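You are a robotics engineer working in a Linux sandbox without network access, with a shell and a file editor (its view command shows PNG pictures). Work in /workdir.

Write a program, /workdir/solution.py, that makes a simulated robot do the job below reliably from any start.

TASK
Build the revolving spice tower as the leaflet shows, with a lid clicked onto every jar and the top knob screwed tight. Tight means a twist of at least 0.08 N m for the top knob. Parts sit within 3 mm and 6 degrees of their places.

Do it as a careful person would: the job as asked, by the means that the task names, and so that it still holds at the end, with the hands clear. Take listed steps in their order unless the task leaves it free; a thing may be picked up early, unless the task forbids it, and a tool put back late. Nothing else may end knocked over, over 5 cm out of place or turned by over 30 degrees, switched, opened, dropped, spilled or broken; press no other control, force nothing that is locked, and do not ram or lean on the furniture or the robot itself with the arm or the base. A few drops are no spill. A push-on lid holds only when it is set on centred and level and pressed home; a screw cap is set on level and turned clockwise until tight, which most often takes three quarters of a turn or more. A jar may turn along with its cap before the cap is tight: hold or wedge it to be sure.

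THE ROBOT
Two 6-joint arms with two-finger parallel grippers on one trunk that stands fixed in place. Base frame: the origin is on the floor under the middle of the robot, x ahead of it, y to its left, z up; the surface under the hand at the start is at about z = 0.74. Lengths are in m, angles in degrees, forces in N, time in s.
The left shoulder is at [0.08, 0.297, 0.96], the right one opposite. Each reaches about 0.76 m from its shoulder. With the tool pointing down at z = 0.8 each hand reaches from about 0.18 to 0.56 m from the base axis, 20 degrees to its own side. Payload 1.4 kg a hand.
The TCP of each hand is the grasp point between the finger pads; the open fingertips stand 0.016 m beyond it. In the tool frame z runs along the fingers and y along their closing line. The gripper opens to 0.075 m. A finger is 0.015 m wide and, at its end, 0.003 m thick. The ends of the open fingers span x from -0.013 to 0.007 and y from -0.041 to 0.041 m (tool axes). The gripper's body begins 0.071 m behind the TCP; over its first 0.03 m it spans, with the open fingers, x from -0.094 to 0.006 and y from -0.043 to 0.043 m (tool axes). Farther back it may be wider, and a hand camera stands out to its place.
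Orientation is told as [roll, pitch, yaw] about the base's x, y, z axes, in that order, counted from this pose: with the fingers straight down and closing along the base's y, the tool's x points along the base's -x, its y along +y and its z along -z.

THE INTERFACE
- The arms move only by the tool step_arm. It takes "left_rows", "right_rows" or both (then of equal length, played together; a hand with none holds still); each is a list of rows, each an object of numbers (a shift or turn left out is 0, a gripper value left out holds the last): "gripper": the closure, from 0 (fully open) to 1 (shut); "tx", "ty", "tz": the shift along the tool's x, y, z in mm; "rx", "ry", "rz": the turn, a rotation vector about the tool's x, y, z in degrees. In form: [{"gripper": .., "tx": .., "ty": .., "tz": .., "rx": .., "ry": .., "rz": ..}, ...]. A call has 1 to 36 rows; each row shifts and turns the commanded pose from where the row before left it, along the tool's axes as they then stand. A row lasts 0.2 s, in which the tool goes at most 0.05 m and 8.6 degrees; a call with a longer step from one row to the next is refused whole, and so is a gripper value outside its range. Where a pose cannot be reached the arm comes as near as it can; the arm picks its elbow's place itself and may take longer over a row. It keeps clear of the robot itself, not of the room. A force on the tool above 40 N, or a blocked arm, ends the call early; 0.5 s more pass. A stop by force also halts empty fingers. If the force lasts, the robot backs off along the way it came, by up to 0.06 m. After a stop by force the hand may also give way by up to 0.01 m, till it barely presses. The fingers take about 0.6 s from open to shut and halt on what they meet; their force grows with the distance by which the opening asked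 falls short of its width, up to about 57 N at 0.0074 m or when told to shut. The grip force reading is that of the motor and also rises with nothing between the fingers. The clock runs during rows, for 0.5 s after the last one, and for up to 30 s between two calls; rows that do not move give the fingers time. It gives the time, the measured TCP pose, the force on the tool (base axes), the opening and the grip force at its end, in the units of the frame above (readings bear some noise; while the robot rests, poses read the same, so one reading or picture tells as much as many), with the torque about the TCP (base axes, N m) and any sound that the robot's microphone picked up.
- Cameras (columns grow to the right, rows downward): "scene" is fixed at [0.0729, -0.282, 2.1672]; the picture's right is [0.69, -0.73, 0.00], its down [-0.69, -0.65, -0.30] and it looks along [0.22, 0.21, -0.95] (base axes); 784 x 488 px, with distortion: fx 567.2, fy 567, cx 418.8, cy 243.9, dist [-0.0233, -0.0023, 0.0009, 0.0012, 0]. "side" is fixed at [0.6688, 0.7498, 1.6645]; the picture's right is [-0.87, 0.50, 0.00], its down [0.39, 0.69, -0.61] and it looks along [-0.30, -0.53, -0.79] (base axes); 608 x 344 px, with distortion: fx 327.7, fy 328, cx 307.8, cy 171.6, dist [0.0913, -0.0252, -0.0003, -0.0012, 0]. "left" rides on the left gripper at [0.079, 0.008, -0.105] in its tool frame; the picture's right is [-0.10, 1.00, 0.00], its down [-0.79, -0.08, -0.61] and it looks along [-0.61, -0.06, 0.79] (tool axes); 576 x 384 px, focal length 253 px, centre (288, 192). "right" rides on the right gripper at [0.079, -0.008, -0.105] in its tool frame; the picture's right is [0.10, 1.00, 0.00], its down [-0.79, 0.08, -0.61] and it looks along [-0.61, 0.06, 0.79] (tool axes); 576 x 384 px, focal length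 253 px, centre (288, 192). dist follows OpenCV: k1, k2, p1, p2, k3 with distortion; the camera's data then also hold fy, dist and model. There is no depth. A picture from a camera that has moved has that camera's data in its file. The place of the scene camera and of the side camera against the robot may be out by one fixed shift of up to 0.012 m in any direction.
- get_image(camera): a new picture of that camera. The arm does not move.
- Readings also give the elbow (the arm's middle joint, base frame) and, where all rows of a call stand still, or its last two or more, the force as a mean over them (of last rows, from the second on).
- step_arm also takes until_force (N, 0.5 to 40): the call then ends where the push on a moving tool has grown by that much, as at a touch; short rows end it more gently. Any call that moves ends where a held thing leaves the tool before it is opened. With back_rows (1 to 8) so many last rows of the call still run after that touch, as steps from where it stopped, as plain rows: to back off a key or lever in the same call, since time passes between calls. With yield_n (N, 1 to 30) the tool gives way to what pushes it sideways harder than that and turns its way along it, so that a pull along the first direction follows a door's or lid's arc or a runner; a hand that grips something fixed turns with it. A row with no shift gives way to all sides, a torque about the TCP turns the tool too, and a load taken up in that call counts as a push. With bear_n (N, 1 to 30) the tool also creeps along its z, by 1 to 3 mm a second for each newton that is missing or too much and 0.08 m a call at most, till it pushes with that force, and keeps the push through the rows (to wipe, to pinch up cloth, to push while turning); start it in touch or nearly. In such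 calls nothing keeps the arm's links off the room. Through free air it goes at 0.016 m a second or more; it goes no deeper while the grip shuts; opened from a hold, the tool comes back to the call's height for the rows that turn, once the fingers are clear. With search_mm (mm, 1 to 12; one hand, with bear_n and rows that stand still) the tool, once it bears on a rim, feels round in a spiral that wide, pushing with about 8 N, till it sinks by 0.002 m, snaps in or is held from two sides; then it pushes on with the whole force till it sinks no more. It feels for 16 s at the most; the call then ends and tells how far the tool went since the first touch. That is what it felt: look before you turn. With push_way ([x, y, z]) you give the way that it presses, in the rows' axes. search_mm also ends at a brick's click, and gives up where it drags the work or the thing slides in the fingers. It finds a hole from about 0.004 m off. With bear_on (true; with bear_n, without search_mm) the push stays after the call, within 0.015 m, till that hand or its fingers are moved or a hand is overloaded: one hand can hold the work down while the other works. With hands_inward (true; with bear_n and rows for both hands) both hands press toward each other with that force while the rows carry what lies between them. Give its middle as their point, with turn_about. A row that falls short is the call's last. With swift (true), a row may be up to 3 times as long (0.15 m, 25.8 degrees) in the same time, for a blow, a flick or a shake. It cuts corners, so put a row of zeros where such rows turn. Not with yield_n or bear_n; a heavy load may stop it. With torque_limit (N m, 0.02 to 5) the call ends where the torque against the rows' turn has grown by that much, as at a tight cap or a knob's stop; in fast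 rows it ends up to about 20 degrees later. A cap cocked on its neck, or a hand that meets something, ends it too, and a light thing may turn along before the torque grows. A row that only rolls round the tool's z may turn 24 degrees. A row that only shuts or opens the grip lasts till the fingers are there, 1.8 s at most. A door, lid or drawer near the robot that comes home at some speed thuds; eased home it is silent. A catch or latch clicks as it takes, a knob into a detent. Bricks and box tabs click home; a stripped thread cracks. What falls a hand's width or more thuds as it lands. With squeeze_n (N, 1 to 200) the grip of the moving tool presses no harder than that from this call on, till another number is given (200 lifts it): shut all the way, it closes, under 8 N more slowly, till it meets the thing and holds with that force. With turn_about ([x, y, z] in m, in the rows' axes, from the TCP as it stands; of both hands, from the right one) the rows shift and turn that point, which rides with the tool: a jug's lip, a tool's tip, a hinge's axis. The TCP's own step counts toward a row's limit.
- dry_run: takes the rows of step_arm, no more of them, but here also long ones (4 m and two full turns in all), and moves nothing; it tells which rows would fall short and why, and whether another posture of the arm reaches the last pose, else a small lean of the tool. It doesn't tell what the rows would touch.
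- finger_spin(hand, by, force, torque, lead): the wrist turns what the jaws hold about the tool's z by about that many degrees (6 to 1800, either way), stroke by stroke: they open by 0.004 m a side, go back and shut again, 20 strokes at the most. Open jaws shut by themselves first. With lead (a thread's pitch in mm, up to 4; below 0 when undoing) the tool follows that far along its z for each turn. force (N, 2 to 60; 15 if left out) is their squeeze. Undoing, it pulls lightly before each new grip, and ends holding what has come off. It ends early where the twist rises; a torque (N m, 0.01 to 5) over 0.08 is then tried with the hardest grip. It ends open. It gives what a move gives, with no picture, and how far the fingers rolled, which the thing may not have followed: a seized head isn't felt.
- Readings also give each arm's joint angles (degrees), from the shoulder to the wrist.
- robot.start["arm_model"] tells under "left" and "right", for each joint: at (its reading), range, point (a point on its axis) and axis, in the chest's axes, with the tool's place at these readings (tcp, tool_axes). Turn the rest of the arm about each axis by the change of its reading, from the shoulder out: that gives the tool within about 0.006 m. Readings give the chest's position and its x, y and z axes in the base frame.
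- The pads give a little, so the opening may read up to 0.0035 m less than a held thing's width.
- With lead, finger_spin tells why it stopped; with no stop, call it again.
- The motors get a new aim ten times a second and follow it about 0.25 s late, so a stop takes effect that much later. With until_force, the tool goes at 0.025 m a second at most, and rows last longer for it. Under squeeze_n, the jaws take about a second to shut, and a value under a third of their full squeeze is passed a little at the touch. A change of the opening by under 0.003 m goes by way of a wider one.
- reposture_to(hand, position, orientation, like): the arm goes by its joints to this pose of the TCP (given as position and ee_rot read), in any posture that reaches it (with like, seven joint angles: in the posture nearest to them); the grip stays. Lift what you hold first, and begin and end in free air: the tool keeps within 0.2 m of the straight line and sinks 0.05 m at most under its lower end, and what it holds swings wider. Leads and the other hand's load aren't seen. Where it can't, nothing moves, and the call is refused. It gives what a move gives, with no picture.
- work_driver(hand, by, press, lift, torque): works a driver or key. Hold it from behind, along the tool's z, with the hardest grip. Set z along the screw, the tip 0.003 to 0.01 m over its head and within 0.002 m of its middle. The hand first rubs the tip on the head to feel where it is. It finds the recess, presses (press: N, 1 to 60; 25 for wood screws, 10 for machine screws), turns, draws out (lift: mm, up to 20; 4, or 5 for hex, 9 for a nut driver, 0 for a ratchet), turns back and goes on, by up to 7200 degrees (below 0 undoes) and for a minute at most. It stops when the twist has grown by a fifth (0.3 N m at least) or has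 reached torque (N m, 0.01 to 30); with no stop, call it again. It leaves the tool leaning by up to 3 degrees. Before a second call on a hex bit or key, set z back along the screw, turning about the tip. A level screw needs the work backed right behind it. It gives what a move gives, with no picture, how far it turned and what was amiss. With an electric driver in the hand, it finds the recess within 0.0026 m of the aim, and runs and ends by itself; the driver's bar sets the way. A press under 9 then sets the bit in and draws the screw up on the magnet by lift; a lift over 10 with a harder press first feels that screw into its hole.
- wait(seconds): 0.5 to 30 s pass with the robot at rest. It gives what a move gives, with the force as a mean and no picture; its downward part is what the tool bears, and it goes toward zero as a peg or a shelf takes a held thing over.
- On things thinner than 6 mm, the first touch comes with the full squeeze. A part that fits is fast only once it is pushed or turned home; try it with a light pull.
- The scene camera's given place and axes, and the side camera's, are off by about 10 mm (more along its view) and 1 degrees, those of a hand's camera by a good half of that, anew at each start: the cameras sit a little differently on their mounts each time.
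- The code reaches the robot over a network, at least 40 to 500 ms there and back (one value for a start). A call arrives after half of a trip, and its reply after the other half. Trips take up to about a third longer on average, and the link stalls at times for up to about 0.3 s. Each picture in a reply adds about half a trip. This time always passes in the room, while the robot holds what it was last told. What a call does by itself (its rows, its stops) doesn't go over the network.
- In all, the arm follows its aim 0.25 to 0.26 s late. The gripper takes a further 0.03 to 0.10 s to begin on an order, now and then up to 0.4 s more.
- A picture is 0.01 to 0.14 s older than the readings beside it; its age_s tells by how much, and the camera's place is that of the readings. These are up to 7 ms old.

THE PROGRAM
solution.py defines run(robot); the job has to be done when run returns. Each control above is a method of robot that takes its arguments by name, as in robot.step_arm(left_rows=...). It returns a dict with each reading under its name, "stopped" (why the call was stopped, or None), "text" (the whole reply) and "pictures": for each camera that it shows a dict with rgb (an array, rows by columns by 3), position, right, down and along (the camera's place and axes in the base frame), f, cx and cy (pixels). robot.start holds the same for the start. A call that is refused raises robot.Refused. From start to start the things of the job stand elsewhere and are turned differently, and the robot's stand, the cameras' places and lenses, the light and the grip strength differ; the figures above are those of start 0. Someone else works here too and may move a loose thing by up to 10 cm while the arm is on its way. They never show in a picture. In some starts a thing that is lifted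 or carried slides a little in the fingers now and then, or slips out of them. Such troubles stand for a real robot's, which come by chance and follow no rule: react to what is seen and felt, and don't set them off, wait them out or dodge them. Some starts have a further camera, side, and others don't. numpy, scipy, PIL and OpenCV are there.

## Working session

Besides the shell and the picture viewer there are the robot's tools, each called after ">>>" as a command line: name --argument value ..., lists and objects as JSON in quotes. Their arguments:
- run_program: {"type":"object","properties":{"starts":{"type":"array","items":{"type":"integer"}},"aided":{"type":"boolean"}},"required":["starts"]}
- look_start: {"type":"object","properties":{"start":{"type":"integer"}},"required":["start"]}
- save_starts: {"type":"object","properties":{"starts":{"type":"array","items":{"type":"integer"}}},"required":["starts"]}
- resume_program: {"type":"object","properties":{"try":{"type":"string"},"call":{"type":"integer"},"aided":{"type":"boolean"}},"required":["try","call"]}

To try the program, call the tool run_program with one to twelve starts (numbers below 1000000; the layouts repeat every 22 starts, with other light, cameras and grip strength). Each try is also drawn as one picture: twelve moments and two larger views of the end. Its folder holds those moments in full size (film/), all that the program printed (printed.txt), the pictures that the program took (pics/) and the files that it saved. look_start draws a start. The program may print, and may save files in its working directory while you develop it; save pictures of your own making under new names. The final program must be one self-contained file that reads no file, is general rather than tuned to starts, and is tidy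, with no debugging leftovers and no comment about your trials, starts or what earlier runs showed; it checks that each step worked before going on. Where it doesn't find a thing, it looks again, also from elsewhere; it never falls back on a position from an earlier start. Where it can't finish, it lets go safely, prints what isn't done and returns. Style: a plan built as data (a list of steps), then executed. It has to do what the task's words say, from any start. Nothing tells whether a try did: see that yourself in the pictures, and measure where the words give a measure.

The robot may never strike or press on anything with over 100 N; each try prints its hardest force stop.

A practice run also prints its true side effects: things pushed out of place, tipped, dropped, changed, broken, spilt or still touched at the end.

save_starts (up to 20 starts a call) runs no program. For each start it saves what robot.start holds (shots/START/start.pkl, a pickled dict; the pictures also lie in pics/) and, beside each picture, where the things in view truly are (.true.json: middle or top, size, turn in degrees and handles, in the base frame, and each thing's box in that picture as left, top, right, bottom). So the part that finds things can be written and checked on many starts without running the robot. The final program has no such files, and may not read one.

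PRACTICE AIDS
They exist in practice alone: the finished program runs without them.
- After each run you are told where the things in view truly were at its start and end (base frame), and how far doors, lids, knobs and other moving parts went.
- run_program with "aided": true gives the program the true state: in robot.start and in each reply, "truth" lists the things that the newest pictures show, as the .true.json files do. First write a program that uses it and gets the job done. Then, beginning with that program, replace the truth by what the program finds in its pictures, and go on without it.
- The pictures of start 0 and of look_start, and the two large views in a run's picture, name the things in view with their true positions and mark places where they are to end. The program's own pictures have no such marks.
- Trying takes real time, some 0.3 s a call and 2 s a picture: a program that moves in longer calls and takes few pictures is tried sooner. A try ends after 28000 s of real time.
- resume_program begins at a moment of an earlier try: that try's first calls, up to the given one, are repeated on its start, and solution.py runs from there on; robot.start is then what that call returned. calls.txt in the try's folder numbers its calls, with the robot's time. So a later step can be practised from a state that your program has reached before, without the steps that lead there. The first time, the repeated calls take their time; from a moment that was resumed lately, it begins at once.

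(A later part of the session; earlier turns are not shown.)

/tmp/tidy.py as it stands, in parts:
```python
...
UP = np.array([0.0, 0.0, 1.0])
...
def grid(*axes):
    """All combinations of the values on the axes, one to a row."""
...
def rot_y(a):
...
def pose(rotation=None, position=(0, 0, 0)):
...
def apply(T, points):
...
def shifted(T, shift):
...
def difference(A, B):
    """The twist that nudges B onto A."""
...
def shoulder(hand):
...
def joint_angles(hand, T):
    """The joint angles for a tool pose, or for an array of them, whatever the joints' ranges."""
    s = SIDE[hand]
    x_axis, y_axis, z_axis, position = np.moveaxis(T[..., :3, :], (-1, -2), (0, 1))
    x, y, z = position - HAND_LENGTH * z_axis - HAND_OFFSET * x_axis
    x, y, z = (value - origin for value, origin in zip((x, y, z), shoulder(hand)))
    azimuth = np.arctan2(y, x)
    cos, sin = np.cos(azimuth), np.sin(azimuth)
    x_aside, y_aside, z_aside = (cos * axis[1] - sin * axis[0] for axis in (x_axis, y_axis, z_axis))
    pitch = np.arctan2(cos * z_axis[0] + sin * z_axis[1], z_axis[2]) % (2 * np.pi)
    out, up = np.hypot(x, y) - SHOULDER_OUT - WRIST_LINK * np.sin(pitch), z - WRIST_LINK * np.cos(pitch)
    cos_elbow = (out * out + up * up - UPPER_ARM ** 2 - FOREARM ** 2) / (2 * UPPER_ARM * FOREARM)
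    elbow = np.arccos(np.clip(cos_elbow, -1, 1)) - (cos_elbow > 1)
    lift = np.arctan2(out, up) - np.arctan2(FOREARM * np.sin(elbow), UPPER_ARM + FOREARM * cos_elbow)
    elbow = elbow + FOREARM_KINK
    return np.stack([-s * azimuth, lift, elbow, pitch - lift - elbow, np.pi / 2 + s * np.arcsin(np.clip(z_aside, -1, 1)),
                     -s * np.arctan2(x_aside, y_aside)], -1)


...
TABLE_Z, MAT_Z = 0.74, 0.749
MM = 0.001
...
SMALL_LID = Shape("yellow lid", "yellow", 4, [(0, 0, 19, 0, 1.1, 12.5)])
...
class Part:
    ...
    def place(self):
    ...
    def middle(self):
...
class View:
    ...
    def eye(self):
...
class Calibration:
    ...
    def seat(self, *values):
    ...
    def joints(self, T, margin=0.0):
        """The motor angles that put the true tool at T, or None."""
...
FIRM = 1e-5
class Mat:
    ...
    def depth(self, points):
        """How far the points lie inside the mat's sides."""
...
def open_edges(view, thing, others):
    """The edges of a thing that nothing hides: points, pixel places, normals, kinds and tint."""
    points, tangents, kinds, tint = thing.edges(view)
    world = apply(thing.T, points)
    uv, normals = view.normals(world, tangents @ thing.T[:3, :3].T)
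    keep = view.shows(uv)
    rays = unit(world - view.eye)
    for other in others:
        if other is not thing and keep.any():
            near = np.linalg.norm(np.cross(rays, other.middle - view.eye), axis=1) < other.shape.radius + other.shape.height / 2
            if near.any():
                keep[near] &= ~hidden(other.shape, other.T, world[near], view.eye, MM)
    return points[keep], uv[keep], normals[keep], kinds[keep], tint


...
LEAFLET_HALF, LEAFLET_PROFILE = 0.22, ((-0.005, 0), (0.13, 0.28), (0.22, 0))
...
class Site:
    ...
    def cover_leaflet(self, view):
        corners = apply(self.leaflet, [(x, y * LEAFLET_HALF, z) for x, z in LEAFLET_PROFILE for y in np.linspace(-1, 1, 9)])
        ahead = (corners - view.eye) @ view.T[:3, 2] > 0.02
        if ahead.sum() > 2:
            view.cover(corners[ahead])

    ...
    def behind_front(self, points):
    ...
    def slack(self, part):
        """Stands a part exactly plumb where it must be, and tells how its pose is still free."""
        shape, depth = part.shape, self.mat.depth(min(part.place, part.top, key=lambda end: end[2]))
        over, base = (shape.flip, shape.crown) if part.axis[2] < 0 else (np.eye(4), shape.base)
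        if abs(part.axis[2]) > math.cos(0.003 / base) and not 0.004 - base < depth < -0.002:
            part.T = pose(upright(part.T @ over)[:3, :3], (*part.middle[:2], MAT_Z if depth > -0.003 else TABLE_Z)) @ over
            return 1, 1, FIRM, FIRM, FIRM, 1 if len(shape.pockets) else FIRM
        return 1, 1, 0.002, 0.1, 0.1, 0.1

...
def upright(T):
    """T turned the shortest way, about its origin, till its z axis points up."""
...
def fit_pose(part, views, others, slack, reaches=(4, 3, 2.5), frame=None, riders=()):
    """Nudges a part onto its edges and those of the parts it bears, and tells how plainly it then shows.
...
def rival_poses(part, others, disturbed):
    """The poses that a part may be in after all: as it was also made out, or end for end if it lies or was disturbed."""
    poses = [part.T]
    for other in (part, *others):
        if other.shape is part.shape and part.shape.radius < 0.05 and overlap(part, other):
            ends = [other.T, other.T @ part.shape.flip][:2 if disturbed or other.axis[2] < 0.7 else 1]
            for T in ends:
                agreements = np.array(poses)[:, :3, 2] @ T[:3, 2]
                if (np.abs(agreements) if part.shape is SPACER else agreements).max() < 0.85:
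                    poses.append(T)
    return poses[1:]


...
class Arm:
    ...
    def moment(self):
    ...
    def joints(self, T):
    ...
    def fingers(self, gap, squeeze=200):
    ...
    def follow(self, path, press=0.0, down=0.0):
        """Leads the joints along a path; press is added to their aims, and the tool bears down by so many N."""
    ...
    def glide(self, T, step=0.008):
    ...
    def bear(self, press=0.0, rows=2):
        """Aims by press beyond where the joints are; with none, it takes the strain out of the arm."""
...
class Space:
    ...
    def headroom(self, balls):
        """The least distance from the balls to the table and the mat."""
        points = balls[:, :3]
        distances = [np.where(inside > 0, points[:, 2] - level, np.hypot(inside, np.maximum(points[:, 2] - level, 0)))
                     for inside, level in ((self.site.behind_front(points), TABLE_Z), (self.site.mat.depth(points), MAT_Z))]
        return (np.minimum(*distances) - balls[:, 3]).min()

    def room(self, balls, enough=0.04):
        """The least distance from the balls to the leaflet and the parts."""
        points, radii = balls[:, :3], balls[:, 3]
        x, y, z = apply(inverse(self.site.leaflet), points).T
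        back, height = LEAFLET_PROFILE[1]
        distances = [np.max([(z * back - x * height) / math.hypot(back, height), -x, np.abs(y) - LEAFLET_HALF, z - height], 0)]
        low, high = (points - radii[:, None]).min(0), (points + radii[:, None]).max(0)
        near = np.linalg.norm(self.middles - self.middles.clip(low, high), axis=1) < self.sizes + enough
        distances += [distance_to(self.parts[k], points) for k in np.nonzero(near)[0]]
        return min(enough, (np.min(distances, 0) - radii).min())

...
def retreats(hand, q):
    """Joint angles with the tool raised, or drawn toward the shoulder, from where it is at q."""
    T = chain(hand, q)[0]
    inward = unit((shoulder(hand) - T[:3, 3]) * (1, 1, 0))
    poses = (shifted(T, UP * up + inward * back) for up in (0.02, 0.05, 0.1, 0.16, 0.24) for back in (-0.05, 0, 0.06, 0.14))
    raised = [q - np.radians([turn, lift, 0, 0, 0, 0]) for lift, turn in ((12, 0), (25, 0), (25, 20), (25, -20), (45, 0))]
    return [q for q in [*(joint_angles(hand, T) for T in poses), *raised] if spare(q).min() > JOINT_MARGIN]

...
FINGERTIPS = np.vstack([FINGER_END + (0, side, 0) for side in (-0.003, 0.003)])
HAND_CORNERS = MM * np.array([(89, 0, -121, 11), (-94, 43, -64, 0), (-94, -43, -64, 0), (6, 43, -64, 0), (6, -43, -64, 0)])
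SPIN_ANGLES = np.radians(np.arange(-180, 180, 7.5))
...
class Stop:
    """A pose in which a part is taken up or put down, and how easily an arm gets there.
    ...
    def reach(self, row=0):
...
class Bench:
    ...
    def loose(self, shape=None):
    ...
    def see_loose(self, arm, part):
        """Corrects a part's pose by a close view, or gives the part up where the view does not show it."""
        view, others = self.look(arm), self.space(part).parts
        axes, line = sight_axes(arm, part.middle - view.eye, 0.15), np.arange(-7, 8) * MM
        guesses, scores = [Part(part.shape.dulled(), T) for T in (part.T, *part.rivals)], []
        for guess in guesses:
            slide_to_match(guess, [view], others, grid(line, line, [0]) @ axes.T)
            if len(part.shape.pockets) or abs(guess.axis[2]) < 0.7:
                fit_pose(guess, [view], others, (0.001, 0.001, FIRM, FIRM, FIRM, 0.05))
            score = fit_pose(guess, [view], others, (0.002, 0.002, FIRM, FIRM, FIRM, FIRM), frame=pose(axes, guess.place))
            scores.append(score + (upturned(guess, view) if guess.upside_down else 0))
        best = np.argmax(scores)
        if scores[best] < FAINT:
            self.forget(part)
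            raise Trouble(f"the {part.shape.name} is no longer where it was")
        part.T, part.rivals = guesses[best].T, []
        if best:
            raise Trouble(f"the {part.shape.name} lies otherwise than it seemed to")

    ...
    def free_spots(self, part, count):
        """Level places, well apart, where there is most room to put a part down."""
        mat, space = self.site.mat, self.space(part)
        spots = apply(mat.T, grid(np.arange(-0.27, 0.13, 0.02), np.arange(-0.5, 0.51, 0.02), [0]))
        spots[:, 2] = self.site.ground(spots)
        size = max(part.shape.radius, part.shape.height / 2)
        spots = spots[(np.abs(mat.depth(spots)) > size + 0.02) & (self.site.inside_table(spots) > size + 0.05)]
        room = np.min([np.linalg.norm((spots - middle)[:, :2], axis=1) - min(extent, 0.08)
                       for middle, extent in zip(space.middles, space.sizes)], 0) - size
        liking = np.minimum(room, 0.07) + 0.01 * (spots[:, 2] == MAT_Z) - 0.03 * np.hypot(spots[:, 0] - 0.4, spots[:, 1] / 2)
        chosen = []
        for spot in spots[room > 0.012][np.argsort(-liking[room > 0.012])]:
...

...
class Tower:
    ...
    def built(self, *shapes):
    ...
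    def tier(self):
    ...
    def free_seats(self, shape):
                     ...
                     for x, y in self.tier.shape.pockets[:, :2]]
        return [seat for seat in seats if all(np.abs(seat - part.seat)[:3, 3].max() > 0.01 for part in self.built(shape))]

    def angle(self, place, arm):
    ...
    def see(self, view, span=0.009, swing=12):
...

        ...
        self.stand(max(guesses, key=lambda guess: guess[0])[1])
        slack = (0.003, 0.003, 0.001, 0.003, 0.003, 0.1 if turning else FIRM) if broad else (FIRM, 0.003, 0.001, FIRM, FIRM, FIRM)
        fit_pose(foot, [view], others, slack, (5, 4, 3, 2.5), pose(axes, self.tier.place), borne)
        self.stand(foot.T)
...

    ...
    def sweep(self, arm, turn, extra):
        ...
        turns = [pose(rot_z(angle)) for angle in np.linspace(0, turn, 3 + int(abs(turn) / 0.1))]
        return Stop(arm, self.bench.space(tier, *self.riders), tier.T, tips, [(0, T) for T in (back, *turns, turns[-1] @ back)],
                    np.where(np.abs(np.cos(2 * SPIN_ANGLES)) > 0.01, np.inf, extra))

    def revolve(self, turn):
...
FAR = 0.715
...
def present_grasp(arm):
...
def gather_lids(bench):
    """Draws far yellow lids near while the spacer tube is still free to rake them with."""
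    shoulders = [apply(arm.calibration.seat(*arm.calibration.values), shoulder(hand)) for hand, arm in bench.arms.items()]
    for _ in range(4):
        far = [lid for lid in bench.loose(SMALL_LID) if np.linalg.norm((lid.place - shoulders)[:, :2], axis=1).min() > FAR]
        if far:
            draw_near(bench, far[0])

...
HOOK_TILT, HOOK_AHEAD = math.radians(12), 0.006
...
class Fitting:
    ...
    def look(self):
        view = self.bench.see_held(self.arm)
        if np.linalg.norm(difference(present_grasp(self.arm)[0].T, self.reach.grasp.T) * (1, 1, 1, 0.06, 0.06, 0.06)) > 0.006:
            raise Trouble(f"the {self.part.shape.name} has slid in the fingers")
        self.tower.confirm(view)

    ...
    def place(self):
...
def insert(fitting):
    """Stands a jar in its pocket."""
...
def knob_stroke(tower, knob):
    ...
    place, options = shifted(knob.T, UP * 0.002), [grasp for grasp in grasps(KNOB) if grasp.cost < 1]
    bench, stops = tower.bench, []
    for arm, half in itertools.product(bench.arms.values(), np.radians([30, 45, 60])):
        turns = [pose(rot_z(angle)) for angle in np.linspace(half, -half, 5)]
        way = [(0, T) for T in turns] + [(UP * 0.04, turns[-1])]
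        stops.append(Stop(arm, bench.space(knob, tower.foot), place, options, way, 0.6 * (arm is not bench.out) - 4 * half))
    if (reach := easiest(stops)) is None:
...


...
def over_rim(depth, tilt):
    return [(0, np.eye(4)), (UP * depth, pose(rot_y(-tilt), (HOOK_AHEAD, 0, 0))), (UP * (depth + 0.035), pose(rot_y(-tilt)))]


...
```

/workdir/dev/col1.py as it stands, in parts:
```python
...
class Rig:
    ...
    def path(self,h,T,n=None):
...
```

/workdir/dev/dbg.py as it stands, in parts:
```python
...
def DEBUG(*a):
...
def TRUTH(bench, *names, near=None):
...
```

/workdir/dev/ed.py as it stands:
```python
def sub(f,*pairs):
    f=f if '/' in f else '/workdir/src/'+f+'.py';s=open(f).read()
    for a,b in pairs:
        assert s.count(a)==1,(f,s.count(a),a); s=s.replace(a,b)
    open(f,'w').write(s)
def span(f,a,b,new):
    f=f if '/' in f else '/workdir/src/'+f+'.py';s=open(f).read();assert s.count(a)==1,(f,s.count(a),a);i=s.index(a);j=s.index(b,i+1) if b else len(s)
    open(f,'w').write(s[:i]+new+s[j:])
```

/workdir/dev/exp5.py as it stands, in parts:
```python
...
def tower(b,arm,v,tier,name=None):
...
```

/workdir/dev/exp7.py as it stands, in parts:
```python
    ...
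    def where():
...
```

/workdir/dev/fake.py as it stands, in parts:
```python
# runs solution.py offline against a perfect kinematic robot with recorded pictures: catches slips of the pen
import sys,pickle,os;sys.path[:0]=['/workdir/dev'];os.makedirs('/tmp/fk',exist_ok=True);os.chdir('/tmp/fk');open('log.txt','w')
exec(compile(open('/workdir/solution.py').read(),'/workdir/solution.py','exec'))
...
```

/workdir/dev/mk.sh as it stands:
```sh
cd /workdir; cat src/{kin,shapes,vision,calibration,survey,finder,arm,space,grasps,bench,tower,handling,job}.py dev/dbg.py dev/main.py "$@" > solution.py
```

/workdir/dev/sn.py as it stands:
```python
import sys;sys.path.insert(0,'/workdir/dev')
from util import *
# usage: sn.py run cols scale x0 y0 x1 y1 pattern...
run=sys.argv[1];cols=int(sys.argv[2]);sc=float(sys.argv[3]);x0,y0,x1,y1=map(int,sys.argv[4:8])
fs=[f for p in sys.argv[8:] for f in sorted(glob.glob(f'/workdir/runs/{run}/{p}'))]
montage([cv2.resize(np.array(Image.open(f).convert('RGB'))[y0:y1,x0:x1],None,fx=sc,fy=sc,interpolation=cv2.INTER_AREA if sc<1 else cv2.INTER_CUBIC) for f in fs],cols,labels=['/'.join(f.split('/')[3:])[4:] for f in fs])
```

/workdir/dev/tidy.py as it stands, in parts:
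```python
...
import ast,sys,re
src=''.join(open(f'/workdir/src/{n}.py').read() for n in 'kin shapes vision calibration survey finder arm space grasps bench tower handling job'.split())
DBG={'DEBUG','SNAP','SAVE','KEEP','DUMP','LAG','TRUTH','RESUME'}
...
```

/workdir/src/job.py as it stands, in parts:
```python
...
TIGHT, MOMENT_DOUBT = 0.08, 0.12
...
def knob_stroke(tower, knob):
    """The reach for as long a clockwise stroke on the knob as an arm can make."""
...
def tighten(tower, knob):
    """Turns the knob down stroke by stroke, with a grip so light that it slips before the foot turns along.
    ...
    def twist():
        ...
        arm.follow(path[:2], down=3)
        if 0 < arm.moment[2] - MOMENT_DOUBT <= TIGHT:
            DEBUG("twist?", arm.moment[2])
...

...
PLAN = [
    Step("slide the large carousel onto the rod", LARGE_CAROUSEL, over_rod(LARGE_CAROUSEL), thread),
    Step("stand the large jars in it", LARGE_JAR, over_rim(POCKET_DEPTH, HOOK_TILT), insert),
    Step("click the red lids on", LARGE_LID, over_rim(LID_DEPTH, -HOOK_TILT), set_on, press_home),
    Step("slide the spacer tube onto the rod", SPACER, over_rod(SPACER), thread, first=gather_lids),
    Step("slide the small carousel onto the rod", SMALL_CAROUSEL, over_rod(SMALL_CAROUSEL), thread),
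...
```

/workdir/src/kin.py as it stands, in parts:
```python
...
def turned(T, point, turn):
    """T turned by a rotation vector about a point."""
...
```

```bash
cd /workdir; cat > /tmp/e.py <<'EOF'
import sys;sys.path.insert(0,'/workdir/dev')
from ed import *
sub('kin',('''    return np.stack([-s * azimuth, lift, elbow, pitch - lift - elbow, np.pi / 2 + s * np.arcsin(np.clip(z_aside, -1, 1)),
                     -s * np.arctan2(x_aside, y_aside)], -1)''','''    swing, roll = np.pi / 2 + s * np.arcsin(np.clip(z_aside, -1, 1)), -s * np.arctan2(x_aside, y_aside)
    return np.stack([-s * azimuth, lift, elbow, pitch - lift - elbow, swing, roll], -1)'''))
sub('survey',('''            near = np.linalg.norm(np.cross(rays, other.middle - view.eye), axis=1) < other.shape.radius + other.shape.height / 2
''','''            size = other.shape.radius + other.shape.height / 2
            near = np.linalg.norm(np.cross(rays, other.middle - view.eye), axis=1) < size
'''))
sub('finder',('''        corners = apply(self.leaflet, [(x, y * LEAFLET_HALF, z) for x, z in LEAFLET_PROFILE for y in np.linspace(-1, 1, 9)])
''','''        across = np.linspace(-LEAFLET_HALF, LEAFLET_HALF, 9)
        corners = apply(self.leaflet, [(x, y, z) for x, z in LEAFLET_PROFILE for y in across])
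'''),
('''            part.T = pose(upright(part.T @ over)[:3, :3], (*part.middle[:2], MAT_Z if depth > -0.003 else TABLE_Z)) @ over
''','''            level = MAT_Z if depth > -0.003 else TABLE_Z
            part.T = pose(upright(part.T @ over)[:3, :3], (*part.middle[:2], level)) @ over
'''),
('The poses that a part may be in after all: as it was also made out, or end for end if it lies or was disturbed.','Other poses that a part may be in: as it was also made out, or end for end if it lies or was disturbed.'))
sub('space',('''        distances = [np.where(inside > 0, points[:, 2] - level, np.hypot(inside, np.maximum(points[:, 2] - level, 0)))
                     for inside, level in ((self.site.behind_front(points), TABLE_Z), (self.site.mat.depth(points), MAT_Z))]
''','''        surfaces = (self.site.behind_front(points), TABLE_Z), (self.site.mat.depth(points), MAT_Z)
        distances = [np.where(inside > 0, points[:, 2] - level, np.hypot(inside, np.maximum(points[:, 2] - level, 0)))
                     for inside, level in surfaces]
'''),
('''        distances = [np.max([(z * back - x * height) / math.hypot(back, height), -x, np.abs(y) - LEAFLET_HALF, z - height], 0)]
''','''        off_face = (z * back - x * height) / math.hypot(back, height)
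        distances = [np.max([off_face, -x, np.abs(y) - LEAFLET_HALF, z - height], 0)]
'''),
('''    poses = (shifted(T, UP * up + inward * back) for up in (0.02, 0.05, 0.1, 0.16, 0.24) for back in (-0.05, 0, 0.06, 0.14))
    raised = [q - np.radians([turn, lift, 0, 0, 0, 0]) for lift, turn in ((12, 0), (25, 0), (25, 20), (25, -20), (45, 0))]
''','''    poses = [shifted(T, UP * up + inward * back)
             for up in (0.02, 0.05, 0.1, 0.16, 0.24) for back in (-0.05, 0, 0.06, 0.14)]
    raised = [q - np.radians([turn, lift, 0, 0, 0, 0])
              for lift, turn in ((12, 0), (25, 0), (25, 20), (25, -20), (45, 0))]
'''))
sub('grasps',('''HAND_CORNERS = MM * np.array([(89, 0, -121, 11), (-94, 43, -64, 0), (-94, -43, -64, 0), (6, 43, -64, 0), (6, -43, -64, 0)])''',
 '''HAND_CORNERS = MM * np.vstack([(89, 0, -121, 11), grid([-94, 6], [-43, 43], [-64], [0])])'''))
sub('bench',('''            score = fit_pose(guess, [view], others, (0.002, 0.002, FIRM, FIRM, FIRM, FIRM), frame=pose(axes, guess.place))
''','''            score = fit_pose(guess, [view], others, (0.002, 0.002, FIRM, FIRM, FIRM, FIRM),
                             frame=pose(axes, guess.place))
'''),
('''        liking = np.minimum(room, 0.07) + 0.01 * (spots[:, 2] == MAT_Z) - 0.03 * np.hypot(spots[:, 0] - 0.4, spots[:, 1] / 2)
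''','''        remoteness = np.hypot(spots[:, 0] - 0.4, spots[:, 1] / 2)
        liking = np.minimum(room, 0.07) + 0.01 * (spots[:, 2] == MAT_Z) - 0.03 * remoteness
'''))
sub('tower',('''        return [seat for seat in seats if all(np.abs(seat - part.seat)[:3, 3].max() > 0.01 for part in self.built(shape))]
''','''        taken = [part.seat for part in self.built(shape)]
        return [seat for seat in seats if all(np.abs(seat - other)[:3, 3].max() > 0.01 for other in taken)]
'''),
('''        slack = (0.003, 0.003, 0.001, 0.003, 0.003, 0.1 if turning else FIRM) if broad else (FIRM, 0.003, 0.001, FIRM, FIRM, FIRM)
''','''        play = 0.003 if broad else FIRM
        slack = (play, 0.003, 0.001, play, play, 0.1 if turning else FIRM)
'''),
('''        return Stop(arm, self.bench.space(tier, *self.riders), tier.T, tips, [(0, T) for T in (back, *turns, turns[-1] @ back)],
                    np.where(np.abs(np.cos(2 * SPIN_ANGLES)) > 0.01, np.inf, extra))
''','''        way = [(0, T) for T in (back, *turns, turns[-1] @ back)]
        between = np.abs(np.cos(2 * SPIN_ANGLES)) < 0.01
        return Stop(arm, self.bench.space(tier, *self.riders), tier.T, tips, way, np.where(between, extra, np.inf))
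'''))
sub('handling',('''    shoulders = [apply(arm.calibration.seat(*arm.calibration.values), shoulder(hand)) for hand, arm in bench.arms.items()]
    for _ in range(4):
        far = [lid for lid in bench.loose(SMALL_LID) if np.linalg.norm((lid.place - shoulders)[:, :2], axis=1).min() > FAR]
''','''    shoulders = [apply(arm.calibration.seat(*arm.calibration.values), shoulder(hand))[:2]
                 for hand, arm in bench.arms.items()]
    for _ in range(4):
        far = [lid for lid in bench.loose(SMALL_LID) if np.linalg.norm(lid.place[:2] - shoulders, axis=1).min() > FAR]
'''))
sub('job',('''        if np.linalg.norm(difference(present_grasp(self.arm)[0].T, self.reach.grasp.T) * (1, 1, 1, 0.06, 0.06, 0.06)) > 0.006:
''','''        slide = difference(present_grasp(self.arm)[0].T, self.reach.grasp.T)
        if np.linalg.norm(slide * (1, 1, 1, 0.06, 0.06, 0.06)) > 0.006:
'''),
('''    bench, stops = tower.bench, []
''','''    bench, stops = tower.bench, []
    space = bench.space(knob, tower.foot)
'''),
('Stop(arm, bench.space(knob, tower.foot), place, options, way,','Stop(arm, space, place, options, way,'),
('''    return [(0, np.eye(4)), (UP * depth, pose(rot_y(-tilt), (HOOK_AHEAD, 0, 0))), (UP * (depth + 0.035), pose(rot_y(-tilt)))]
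''','''    tilted = rot_y(-tilt)
    return [(0, np.eye(4)), (UP * depth, pose(tilted, (HOOK_AHEAD, 0, 0))), (UP * (depth + 0.035), pose(tilted))]
'''))
EOF
python3 dev/fake.py 025_start149 p01 > /tmp/f0.txt; python3 /tmp/e.py; python3 dev/tidy.py /tmp/tidy.py; bash dev/mk.sh; python3 dev/fake.py 025_start149 p01 > /tmp/f1.txt; diff /tmp/f0.txt /tmp/f1.txt | head; tail -12 runs/027_start176/log.txt; tail -3 runs/027_start176/calls.txt;  grep "=== saved p2" runs/027_start176/log.txt runs/027_start180/log.txt; cat dev/exp10.py | head -30
```

```text
unused in in_sight view
long lines []
2585 lines
377c377
<  real 16.88058614730835
---
>  real 16.72643232345581
1453 twist 0.05
1471 twist 0.07
1489 twist 0.08
1506 twist 0.07
1524 twist 0.07
1542 twist 0.1
1559 twist 0.06
1577 twist 0.08
1594 twist 0.08
1612 twist 0.07
1630 twist 0.22
1642 END
775 1634.7 s get_image
776 1641.4 s step_arm
777 1642.3 s reposture_to
runs/027_start176/log.txt:1203 === saved p20 call 590
runs/027_start176/log.txt:1295 === saved p21 call 638
runs/027_start180/log.txt:1257 === saved p20 call 638
runs/027_start180/log.txt:1347 === saved p21 call 688

_rest = resting_poses
def turn_over(bench, part, over):
    global resting_poses
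    spot = bench.free_spots(part, 14)[0]
    def goal(arm, p, options):
        return Stop(arm, bench.space(p), pose(None, spot) @ (p.shape.flip if over else np.eye(4)), options, straight_up(p.shape), 0 if p is part else np.inf)
    resting_poses = lambda b, p, lying: _rest(b, p, lying or p is part)
    try:
        p, take = lay_ready(bench, part.shape, goal)
    finally: resting_poses = _rest
    pick(bench, p, take)
    put_down(bench, easiest([goal(take.arm, p, present_grasp(take.arm))]))
def execute(tower, step):
    if step is not PLAN[0]: return
    bench = tower.bench; CAP[0] = 1100
    bench.survey(); tower.built(FOOT) or tower.found()
    near = lambda shape: min(bench.loose(shape), key=lambda p: np.linalg.norm(p.place[:2] - (.45, .25 * np.sign(p.place[1]))) - p.axis[2])
    rng = np.random.default_rng(int(abs(tower.foot.place[1]) * 1e6))
    shapes = [LARGE_LID, SMALL_LID, [LARGE_JAR, SMALL_JAR][rng.integers(2)], KNOB]; turned_ = []
    for shape in shapes:
        try:
            DEBUG('##### over', shape.name); p = near(shape); turn_over(bench, p, True); turned_.append(p)
        except (Trouble, AttributeError) as t:
            DEBUG('TROUBLE', t); recover(bench, True)
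    for p in turned_: DEBUG('  was', p.shape.name, p.middle, p.axis); bench.forget(p)
    known = list(bench.parts); bench.search(); TRUTH(bench, 'jar', 'knob')
    for p in turned_:
        q = [q for q in bench.parts if q not in known and q.shape is p.shape]
        if p.shape in JARS or not q:
```

```bash
cd /workdir; cat > dev/exp11.py <<'EOF'

def tighten2(tower, knob):
    tighten(tower, knob)
    bench, reach = tower.bench, knob_stroke(tower, knob)
    arm = reach.arm
    first, *_, last, above = reach.poses
    sweep = difference(first, last)[5]
    path = [arm.joints(turned(first, knob.place, -UP * angle)) for angle in np.arange(sweep, 0, -0.03)]
    arm.glide(last)
    arm.follow(path[:6]); DEBUG('free ccw', arm.moment[2])
    arm.follow(path[6:9]); DEBUG('free ccw', arm.moment[2])
    arm.fingers(0, 30)
    for k in range(9, 24):
        arm.follow(path[k:k + 1]); DEBUG('undo', k, arm.moment[2], math.degrees(difference(arm.T, last)[5]))
    arm.bear(); arm.fingers(reach.gap); arm.glide(shifted(arm.T, UP * .04)); TRUTH(bench, 'foot', 'knob')
PLAN[-1] = PLAN[-1]._replace(fasten=tighten2)
EOF
bash dev/mk.sh dev/exp11.py
```

```text
(no output)
```

>>> resume_program --try "027_start176" --call 638 --aided true

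```text
start 176: the program ran to its end; ended at 1673 s after 164 calls; force stops 0; side effects: none; picture: runs/028_start176/film.png
truly, at the start (base frame, m): spice tower foot middle [0.49, 0.09, 0.838], turned -90.0 degrees; large carousel middle [0.521, 0.269, 0.764], turned -2.0 degrees; large spice jar middle [0.281, 0.16, 0.767], turned -78.0 degrees; large spice jar middle [0.367, 0.369, 0.776], turned -16.0 degrees; large spice jar middle [0.276, 0.244, 0.767], turned -97.0 degrees; large spice jar middle [0.555, 0.519, 0.767], turned 14.0 degrees; small carousel middle [0.528, -0.095, 0.78], turned -90.0 degrees; small spice jar middle [0.5, -0.197, 0.772], turned 18.0 degrees; small spice jar middle [0.418, -0.106, 0.772], turned 117.0 degrees; small spice jar middle [0.334, -0.088, 0.772], turned 115.0 degrees; small spice jar middle [0.712, -0.176, 0.763], turned 163.0 degrees; spacer tube middle [0.279, 0.082, 0.75], turned 89.0 degrees; large spice jar lid middle [0.366, 0.567, 0.746], turned -6.0 degrees; large spice jar lid middle [0.714, 0.42, 0.746], turned 68.0 degrees; large spice jar lid middle [0.28, 0.431, 0.746], turned -116.0 degrees; large spice jar lid middle [0.482, 0.387, 0.755], turned 102.0 degrees
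truly, at the end (base frame, m): spice tower foot middle [0.49, 0.09, 0.838], turned -90.0 degrees; large carousel middle [0.49, 0.09, 0.782], turned -146.0 degrees; large spice jar middle [0.499, 0.135, 0.798], turned 111.0 degrees; large spice jar middle [0.481, 0.045, 0.798], turned 56.0 degrees; large spice jar middle [0.444, 0.099, 0.798], turned -178.0 degrees; large spice jar middle [0.534, 0.081, 0.798], turned 164.0 degrees; small carousel middle [0.49, 0.09, 0.883], turned -79.0 degrees; small spice jar middle [0.525, 0.067, 0.879], turned 144.0 degrees; small spice jar middle [0.467, 0.055, 0.879], turned 141.0 degrees; small spice jar middle [0.456, 0.114, 0.879], turned 131.0 degrees; small spice jar middle [0.513, 0.125, 0.879], turned 21.0 degrees; spacer tube middle [0.49, 0.09, 0.824], turned -5.0 degrees; large spice jar lid middle [0.481, 0.045, 0.825], turned 26.0 degrees; large spice jar lid middle [0.499, 0.135, 0.825], turned -43.0 degrees; large spice jar lid middle [0.444, 0.099, 0.825], turned -105.0 degrees; large spice jar lid middle [0.534, 0.081, 0.825], turned -106.0 degrees
The spice tower is built.
```

```bash
cd /workdir; tail -32 $(ls -d runs/028*)/log.txt
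```

```text
1436 twist 0.07
1454 twist 0.06
1471 twist 0.0
1488 twist 0.06
1506 twist 0.06
1524 twist 0.07
1541 twist 0.06
1559 twist 0.03
1577 twist 0.02
1594 twist 0.05
1612 twist 0.1
1630 twist 0.22
1634   truth spice tower foot [0.49, 0.09, 0.838] -90.0 0 [0.749, 0.927]
1642 free ccw -0.02
1643 free ccw -0.02
1646 undo 9 -0.12 14.965
1647 undo 10 -0.14 16.594
1648 undo 11 -0.21 18.112
1649 undo 12 -0.16 19.407
1650 undo 13 -0.18 21.567
1652 undo 14 -0.19 23.616
1653 undo 15 -0.17 24.865
1654 undo 16 -0.16 26.692
1655 undo 17 -0.09 28.364
1656 undo 18 -0.08 30.106
1657 undo 19 -0.11 31.938
1658 undo 20 -0.12 33.803
1659 undo 21 -0.1 35.815
1660 undo 22 -0.11 36.917
1662 undo 23 -0.06 38.628
1666   truth spice tower foot [0.49, 0.09, 0.838] -90.0 0 [0.749, 0.927]
1673 END
```

```bash
cd /workdir; cat > /tmp/e.py <<'EOF'
import sys;sys.path.insert(0,'/workdir/dev')
from ed import *
sub('job',('if 0 < arm.moment[2] - MOMENT_DOUBT <= TIGHT:','if 0 < arm.moment[2] - MOMENT_DOUBT < 1.8 * TIGHT:'))
EOF
python3 /tmp/e.py; bash dev/mk.sh; df -h /workdir | tail -1
```

```text
/dev/vda        252G  8.9G   73G  11% /
```

>>> run_program --starts '[177,178,179,181,183,184]'

```text
start 177: the program ran to its end; ended at 1710 s after 776 calls; force stops 0; side effects: none; picture: runs/029_start177/film.png
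truly, at the start (base frame, m): spice tower foot middle [0.49, 0.09, 0.838], turned -90.0 degrees; large carousel middle [0.523, 0.302, 0.764], turned 84.0 degrees; large spice jar middle [0.258, 0.217, 0.761], turned 96.0 degrees; large spice jar middle [0.327, 0.073, 0.776], turned 114.0 degrees; large spice jar middle [0.283, 0.491, 0.767], turned 131.0 degrees; large spice jar middle [0.287, 0.367, 0.767], turned -94.0 degrees; small carousel middle [0.528, -0.095, 0.78], turned -90.0 degrees; small spice jar middle [0.521, -0.199, 0.772], turned 57.0 degrees; small spice jar middle [0.309, -0.333, 0.763], turned 14.0 degrees; small spice jar middle [0.259, -0.145, 0.758], turned 88.0 degrees; small spice jar middle [0.292, -0.022, 0.763], turned -62.0 degrees; spacer tube middle [0.278, -0.21, 0.767], turned -85.0 degrees; large spice jar lid middle [0.458, 0.538, 0.746], turned 98.0 degrees; large spice jar lid middle [0.627, 0.465, 0.751], turned 59.0 degrees; large spice jar lid middle [0.71, 0.363, 0.746], turned 159.0 degrees; large spice jar lid middle [0.361, 0.526, 0.746], turned -67.0 degrees
truly, at the end (base frame, m): spice tower foot middle [0.489, 0.09, 0.838], turned -90.0 degrees; large carousel middle [0.489, 0.09, 0.782], turned 27.0 degrees; large spice jar middle [0.475, 0.047, 0.798], turned 35.0 degrees; large spice jar middle [0.445, 0.105, 0.798], turned 142.0 degrees; large spice jar middle [0.503, 0.135, 0.798], turned -41.0 degrees; large spice jar middle [0.532, 0.077, 0.798], turned 8.0 degrees; small carousel middle [0.489, 0.09, 0.883], turned -95.0 degrees; small spice jar middle [0.457, 0.062, 0.879], turned 80.0 degrees; small spice jar middle [0.522, 0.117, 0.879], turned -60.0 degrees; small spice jar middle [0.517, 0.058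, 0.879], turned 87.0 degrees; small spice jar middle [0.462, 0.122, 0.879], turned -62.0 degrees; spacer tube middle [0.489, 0.091, 0.824], turned -100.0 degrees; large spice jar lid middle [0.532, 0.077, 0.825], turned -130.0 degrees; large spice jar lid middle [0.503, 0.135, 0.825], turned -68.0 degrees; large spice jar lid middle [0.445, 0.105, 0.825], turned 171.0 degrees; large spice jar lid middle [0.475, 0.047, 0.825], turned -32.0 degrees
The spice tower is built.

start 178: the program ran to its end; ended at 1654 s after 807 calls; force stops 0; side effects: none; picture: runs/029_start178/film.png
truly, at the start (base frame, m): spice tower foot middle [0.569, 0.034, 0.838], turned -109.0 degrees; large carousel middle [0.578, 0.225, 0.764], turned -90.0 degrees; large spice jar middle [0.333, 0.079, 0.767], turned 122.0 degrees; large spice jar middle [0.424, 0.156, 0.776], turned 93.0 degrees; large spice jar middle [0.642, 0.47, 0.767], turned 83.0 degrees; large spice jar middle [0.794, 0.344, 0.767], turned 65.0 degrees; small carousel middle [0.556, -0.149, 0.78], turned 10.0 degrees; small spice jar middle [0.341, -0.386, 0.763], turned -82.0 degrees; small spice jar middle [0.549, -0.431, 0.763], turned -148.0 degrees; small spice jar middle [0.431, -0.424, 0.763], turned -92.0 degrees; small spice jar middle [0.734, -0.317, 0.763], turned -10.0 degrees; spacer tube middle [0.318, -0.118, 0.767], turned 178.0 degrees; large spice jar lid middle [0.413, 0.437, 0.752], turned 90.0 degrees; large spice jar lid middle [0.421, 0.226, 0.755], turned -176.0 degrees; large spice jar lid middle [0.331, 0.418, 0.746], turned 155.0 degrees; large spice jar lid middle [0.438, 0.348, 0.755], turned 18.0 degrees
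truly, at the end (base frame, m): spice tower foot middle [0.567, 0.034, 0.838], turned -113.0 degrees; large carousel middle [0.567, 0.034, 0.782], turned -87.0 degrees; large spice jar middle [0.536, -0.001, 0.798], turned -150.0 degrees; large spice jar middle [0.533, 0.064, 0.798], turned 81.0 degrees; large spice jar middle [0.601, 0.003, 0.798], turned -157.0 degrees; large spice jar middle [0.597, 0.067, 0.798], turned -68.0 degrees; small carousel middle [0.567, 0.033, 0.883], turned -8.0 degrees; small spice jar middle [0.601, 0.058, 0.879], turned 166.0 degrees; small spice jar middle [0.533, 0.008, 0.879], turned -106.0 degrees; small spice jar middle [0.541, 0.066, 0.879], turned -129.0 degrees; small spice jar middle [0.592, -0.001, 0.879], turned 113.0 degrees; spacer tube middle [0.567, 0.034, 0.824], turned -110.0 degrees; large spice jar lid middle [0.536, -0.001, 0.825], turned 85.0 degrees; large spice jar lid middle [0.601, 0.003, 0.825], turned -23.0 degrees; large spice jar lid middle [0.533, 0.064, 0.825], turned 135.0 degrees; large spice jar lid middle [0.597, 0.067, 0.825], turned -118.0 degrees
The spice tower is built.

start 179: the program ran to its end; ended at 1650 s after 767 calls; force stops 0; side effects: none; picture: runs/029_start179/film.png
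truly, at the start (base frame, m): spice tower foot middle [0.44, 0.04, 0.838], turned -90.0 degrees; large carousel middle [0.478, 0.225, 0.764], turned -90.0 degrees; large spice jar middle [0.214, 0.055, 0.767], turned 84.0 degrees; large spice jar middle [0.226, 0.2, 0.767], turned 85.0 degrees; large spice jar middle [0.238, 0.288, 0.772], turned -128.0 degrees; large spice jar middle [0.342, 0.214, 0.776], turned -26.0 degrees; small carousel middle [0.478, -0.145, 0.78], turned -90.0 degrees; small spice jar middle [0.23, -0.081, 0.763], turned 168.0 degrees; small spice jar middle [0.317, 0.079, 0.772], turned 82.0 degrees; small spice jar middle [0.311, -0.403, 0.763], turned 0.0 degrees; small spice jar middle [0.503, -0.266, 0.772], turned -83.0 degrees; spacer tube middle [0.232, -0.14, 0.767], turned -151.0 degrees; large spice jar lid middle [0.639, 0.319, 0.746], turned -28.0 degrees; large spice jar lid middle [0.225, 0.377, 0.746], turned 43.0 degrees; large spice jar lid middle [0.456, 0.502, 0.746], turned -61.0 degrees; large spice jar lid middle [0.495, 0.368, 0.755], turned -145.0 degrees
truly, at the end (base frame, m): spice tower foot middle [0.44, 0.039, 0.838], turned -90.0 degrees; large carousel middle [0.439, 0.039, 0.782], turned 6.0 degrees; large spice jar middle [0.403, 0.068, 0.798], turned -89.0 degrees; large spice jar middle [0.41, 0.003, 0.798], turned 53.0 degrees; large spice jar middle [0.469, 0.075, 0.798], turned -17.0 degrees; large spice jar middle [0.475, 0.01, 0.798], turned 51.0 degrees; small carousel middle [0.44, 0.04, 0.883], turned -167.0 degrees; small spice jar middle [0.476, 0.018, 0.879], turned -130.0 degrees; small spice jar middle [0.462, 0.076, 0.879], turned 3.0 degrees; small spice jar middle [0.418, 0.003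, 0.879], turned 107.0 degrees; small spice jar middle [0.404, 0.062, 0.879], turned -127.0 degrees; spacer tube middle [0.439, 0.04, 0.824], turned -129.0 degrees; large spice jar lid middle [0.469, 0.075, 0.825], turned -155.0 degrees; large spice jar lid middle [0.41, 0.003, 0.825], turned 19.0 degrees; large spice jar lid middle [0.403, 0.068, 0.825], turned -130.0 degrees; large spice jar lid middle [0.475, 0.01, 0.825], turned -11.0 degrees
The spice tower is built.

start 181: the program ran to its end; ended at 1457 s after 711 calls; force stops 0; side effects: none; picture: runs/029_start181/film.png
truly, at the start (base frame, m): spice tower foot middle [0.54, -0.01, 0.838], turned -90.0 degrees; large carousel middle [0.578, 0.175, 0.764], turned -90.0 degrees; large spice jar middle [0.338, -0.092, 0.772], turned -75.0 degrees; large spice jar middle [0.419, 0.016, 0.776], turned 3.0 degrees; large spice jar middle [0.563, 0.341, 0.776], turned -49.0 degrees; large spice jar middle [0.462, 0.191, 0.776], turned 80.0 degrees; small carousel middle [0.578, -0.195, 0.78], turned -90.0 degrees; small spice jar middle [0.363, 0.045, 0.772], turned 98.0 degrees; small spice jar middle [0.46, -0.2, 0.772], turned -34.0 degrees; small spice jar middle [0.492, -0.322, 0.772], turned 107.0 degrees; small spice jar middle [0.766, -0.272, 0.763], turned 93.0 degrees; spacer tube middle [0.314, 0.004, 0.767], turned -34.0 degrees; large spice jar lid middle [0.491, 0.289, 0.755], turned 178.0 degrees; large spice jar lid middle [0.317, 0.26, 0.746], turned -50.0 degrees; large spice jar lid middle [0.659, 0.315, 0.755], turned 60.0 degrees; large spice jar lid middle [0.522, 0.431, 0.746], turned -73.0 degrees
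truly, at the end (base frame, m): spice tower foot middle [0.538, -0.011, 0.838], turned -91.0 degrees; large carousel middle [0.539, -0.011, 0.782], turned -91.0 degrees; large spice jar middle [0.57, -0.043, 0.798], turned 99.0 degrees; large spice jar middle [0.505, -0.043, 0.798], turned 23.0 degrees; large spice jar middle [0.571, 0.022, 0.798], turned 167.0 degrees; large spice jar middle [0.506, 0.022, 0.798], turned 53.0 degrees; small carousel middle [0.538, -0.011, 0.883], turned -93.0 degrees; small spice jar middle [0.51, 0.02, 0.879], turned 85.0 degrees; small spice jar middle [0.506, -0.039, 0.879], turned -19.0 degrees; small spice jar middle [0.566, -0.043, 0.879], turned -123.0 degrees; small spice jar middle [0.569, 0.017, 0.879], turned -53.0 degrees; spacer tube middle [0.538, -0.011, 0.824], turned -113.0 degrees; large spice jar lid middle [0.505, -0.043, 0.825], turned -138.0 degrees; large spice jar lid middle [0.571, 0.022, 0.825], turned 107.0 degrees; large spice jar lid middle [0.506, 0.022, 0.825], turned 15.0 degrees; large spice jar lid middle [0.57, -0.043, 0.825], turned 47.0 degrees
The spice tower is built.

start 183: the program ran to its end; ended at 1121 s after 572 calls; force stops 0; side effects: none; picture: runs/029_start183/film.png
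truly, at the start (base frame, m): spice tower foot middle [0.526, 0.044, 0.838], turned 168.0 degrees; large carousel middle [0.521, 0.262, 0.764], turned -91.0 degrees; large spice jar middle [0.363, 0.242, 0.776], turned 89.0 degrees; large spice jar middle [0.286, 0.181, 0.767], turned 17.0 degrees; large spice jar middle [0.376, 0.517, 0.767], turned -111.0 degrees; large spice jar middle [0.279, 0.26, 0.767], turned -51.0 degrees; small carousel middle [0.528, -0.145, 0.78], turned -90.0 degrees; small spice jar middle [0.358, 0.086, 0.772], turned 154.0 degrees; small spice jar middle [0.689, -0.324, 0.763], turned 55.0 degrees; small spice jar middle [0.677, -0.225, 0.763], turned -104.0 degrees; small spice jar middle [0.444, -0.247, 0.772], turned 166.0 degrees; spacer tube middle [0.276, 0.357, 0.75], turned 95.0 degrees; large spice jar lid middle [0.383, 0.175, 0.755], turned -29.0 degrees; large spice jar lid middle [0.425, 0.419, 0.755], turned 52.0 degrees; large spice jar lid middle [0.696, 0.344, 0.746], turned 48.0 degrees; large spice jar lid middle [0.603, 0.48, 0.746], turned 101.0 degrees
truly, at the end (base frame, m): spice tower foot middle [0.526, 0.044, 0.838], turned 168.0 degrees; large carousel middle [0.526, 0.044, 0.782], turned -87.0 degrees; large spice jar middle [0.495, 0.01, 0.798], turned 141.0 degrees; large spice jar middle [0.561, 0.013, 0.798], turned 86.0 degrees; large spice jar middle [0.492, 0.075, 0.798], turned 179.0 degrees; large spice jar middle [0.557, 0.078, 0.798], turned 110.0 degrees; small carousel middle [0.528, -0.145, 0.78], turned -90.0 degrees; small spice jar middle [0.358, 0.086, 0.772], turned 154.0 degrees; small spice jar middle [0.689, -0.324, 0.763], turned 55.0 degrees; small spice jar middle [0.677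, -0.225, 0.763], turned -104.0 degrees; small spice jar middle [0.444, -0.247, 0.772], turned 166.0 degrees; spacer tube middle [0.526, 0.044, 0.824], turned 68.0 degrees; large spice jar lid middle [0.557, 0.078, 0.825], turned 147.0 degrees; large spice jar lid middle [0.561, 0.013, 0.825], turned 176.0 degrees; large spice jar lid middle [0.492, 0.075, 0.825], turned 7.0 degrees; large spice jar lid middle [0.495, 0.01, 0.825], turned 133.0 degrees
Stopped: a spacer tube is not to be seen.
Not done: slide the spacer tube onto the rod; slide the small carousel onto the rod; stand the small jars in it; click the yellow lids on; screw the top knob tight.

start 184: the program ran to its end; ended at 1513 s after 726 calls; force stops 0; side effects: none; picture: runs/029_start184/film.png
truly, at the start (base frame, m): spice tower foot middle [0.54, -0.06, 0.838], turned -90.0 degrees; large carousel middle [0.556, 0.117, 0.764], turned -7.0 degrees; large spice jar middle [0.323, 0.027, 0.767], turned 1.0 degrees; large spice jar middle [0.401, 0.159, 0.776], turned 39.0 degrees; large spice jar middle [0.525, 0.28, 0.776], turned 177.0 degrees; large spice jar middle [0.45, 0.318, 0.776], turned -29.0 degrees; small carousel middle [0.577, -0.278, 0.78], turned -22.0 degrees; small spice jar middle [0.412, -0.369, 0.772], turned 89.0 degrees; small spice jar middle [0.396, -0.013, 0.772], turned 57.0 degrees; small spice jar middle [0.328, -0.07, 0.763], turned -1.0 degrees; small spice jar middle [0.335, -0.498, 0.758], turned -174.0 degrees; spacer tube middle [0.328, 0.096, 0.767], turned -164.0 degrees; large spice jar lid middle [0.571, 0.413, 0.746], turned -53.0 degrees; large spice jar lid middle [0.741, 0.315, 0.746], turned 41.0 degrees; large spice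 jar lid middle [0.358, 0.393, 0.746], turned 84.0 degrees; large spice jar lid middle [0.379, 0.237, 0.755], turned 97.0 degrees
truly, at the end (base frame, m): spice tower foot middle [0.538, -0.061, 0.838], turned -90.0 degrees; large carousel middle [0.539, -0.061, 0.782], turned -95.0 degrees; large spice jar middle [0.503, -0.091, 0.798], turned -11.0 degrees; large spice jar middle [0.508, -0.025, 0.798], turned -62.0 degrees; large spice jar middle [0.573, -0.031, 0.798], turned 35.0 degrees; large spice jar middle [0.568, -0.096, 0.798], turned 109.0 degrees; small carousel middle [0.538, -0.061, 0.883], turned 63.0 degrees; small spice jar middle [0.578, -0.048, 0.879], turned -52.0 degrees; small spice jar middle [0.551, -0.101, 0.879], turned 125.0 degrees; small spice jar middle [0.498, -0.073, 0.879], turned 66.0 degrees; small spice jar middle [0.525, -0.021, 0.879], turned 143.0 degrees; large spice jar lid middle [0.568, -0.096, 0.825], turned 63.0 degrees; large spice jar lid middle [0.508, -0.025, 0.825], turned -8.0 degrees; large spice jar lid middle [0.503, -0.091, 0.825], turned 96.0 degrees; large spice jar lid middle [0.573, -0.031, 0.825], turned -87.0 degrees; small spice jar lid middle [0.578, -0.048, 0.901], turned -164.0 degrees
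The spice tower is built.
```

```bash
cd /workdir; cat > dev/sm.sh <<'EOF'
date; for r in /workdir/runs/$1*; do echo "== $(basename $r)"; grep -E "TROUBLE|thud|crack|TEXT|not confirmed|Error" $r/log.txt | grep -v "did not show where" | cut -c1-130; echo twists $(grep twist $r/log.txt | awk '{printf "%s ",$3}'); done
EOF
bash dev/sm.sh 029
```

```text
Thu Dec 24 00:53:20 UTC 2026
== 029_start177
269 TROUBLE the large jar lies otherwise than it seemed to ['fetch', 'pick', 'see_loose']
twists 0.05 0.1 0.07 0.08 0.02 0.07 0.04 0.03 0.05 0.02 0.08 0.08 0.06 0.06 0.04 0.02 0.08 0.07 0.15 0.3
== 029_start178
139 TROUBLE the large jar is no longer where it was ['fetch', 'pick', 'see_loose']
664 TROUBLE the small carousel has slid in the fingers ['__init__', 'look']
twists 0.0 0.06 0.06 0.06 0.03 0.04 0.06 0.07 0.05 0.06 0.06 0.05 0.03 0.03 0.04 0.06 0.06 0.02 0.17 0.46
== 029_start179
1213 TEXT ["left hand out of reach, approached as far as the arm can: row 7 (row 7: the arm would meet the robot's body; short by 
1214 TROUBLE the left arm was stopped: out of reach ['fetch', 'pick', 'descend', 'glide', 'fly', 'follow', 'play']
twists 0.05 0.05 0.02 0.01 0.05 0.03 0.06 0.03 0.02 0.06 0.05 0.06 0.07 0.06 0.04 0.05 0.02 0.05 0.25 0.37
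== 029_start181
twists 0.06 0.08 0.1 0.07 0.04 0.08 0.06 0.04 0.07 0.05 0.04 0.06 0.03 0.05 0.07 0.05 0.07 0.04 0.22 0.44
== 029_start183
614 TROUBLE the spacer tube has not stayed in its place ['finish', 'check']
633 TROUBLE a spacer tube is not to be seen ['fetch', 'lay_ready']
702 TROUBLE a spacer tube is not to be seen ['fetch', 'lay_ready']
772 TROUBLE a spacer tube is not to be seen ['fetch', 'lay_ready']
843 TROUBLE a spacer tube is not to be seen ['fetch', 'lay_ready']
913 TROUBLE a spacer tube is not to be seen ['fetch', 'lay_ready']
982 TROUBLE a spacer tube is not to be seen ['fetch', 'lay_ready']
1051 TROUBLE a spacer tube is not to be seen ['fetch', 'lay_ready']
1120 TROUBLE a spacer tube is not to be seen ['fetch', 'lay_ready']
twists
== 029_start184
twists 0.04 0.05 0.05 0.04 0.03 0.06 0.03 0.04 0.01 0.01 0.09 0.01 0.04 0.01 0.03 0.03 0.05 0.04 0.17 0.38
```

```bash
cd /workdir; awk '$1>=520 && $1<=633' runs/029_start183/log.txt | cut -c1-200; ls runs/029_start183/s0[56]* | tail -8; python3 dev/sn.py 029_start183 2 0.6 0 0 1152 768 's05[5-9]*' 's06*'
```

```text
526 swept [-0.8 12.   0.2]
531 tower 0.718 [ -0.8   0.3  -0.6 -12.8]
531 plan red lid [0.7  0.34 0.74] [-0.  0.  1.] 3.036 [('left', 52, 52, 52)]
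541 hover red lid 0.887 [0.7 0.9 0.3]
543 descend [[0.0, -0.4, -0.1]]
545 grip 44.8 46.0
547 held 0.815 [ 0.   0.9 -0.2] 
552 held 0.706 [-0.   0.1 -0.1] 
552 tower 0.749 [ 0.1  0.1 -0.3  0.2]
557 descend [[0.1, 1.6, 0.4]]
562 hook 0.52 [5.6 1.6 4.5] [-2.6  0.3 -0.4] -> [-1.7  0.8 -5.2]
563 press 5 [-0.11 -1.57  9.49] []
563 EXTRA {'heard': 'snap'}
565 press 10 [ 2.15 -0.87  8.31] ['snap']
570 tower 0.754 [ 0.3  0.1  0.2 -0.1]
570 placed red lid 0.914 True
570 === saved p10 call 270
570 plan spacer tube [0.25 0.36 0.75] [1.   0.08 0.05] 4.727 [('left', 56, -31, 57)]
580 hover spacer tube 0.852 [-0.8 -0.1 -0. ]
583 descend [[0.4, -1.0, -0.1]]
584 grip 19.7 22.0
587 held 0.693 [-0.   0.5  0. ] 
593 held 0.652 [ 0.3 -0.1  0. ] 
593 rod 0.381 [-0.2 -0.  -0.1 -0. ]
596 descend [[-0.5, 1.1, -0.8]]
605 stud [-1.8  0.4  1.3] [ 0.2 -0.  -7. ] [ -0.1  -1.  -17.1]
610 slid 0 [ 17.1   1.  102.9]
614 rod 0.219 [-0.  -1.5  0.   0. ]
614 placed spacer tube 0.0 True
614 FORGET spacer tube [0.53 0.04 0.8 ]
614 TROUBLE the spacer tube has not stayed in its place ['finish', 'check']
614 === saved p10_ call 289
633 === saved search0633 call 299
633 search 4 [] ['spacer tube']
633 TROUBLE a spacer tube is not to be seen ['fetch', 'lay_ready']
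633 === saved p10_ call 299
runs/029_start183/s0508_placed_red_lid.jpg
runs/029_start183/s0552_above_red_lid.jpg
runs/029_start183/s0570_placed_red_lid.jpg
runs/029_start183/s0593_above_spacer_tube.jpg
runs/029_start183/s0593_tower.jpg
runs/029_start183/s0614_placed_spacer_tube.jpg
runs/029_start183/s0614_tower.jpg
```

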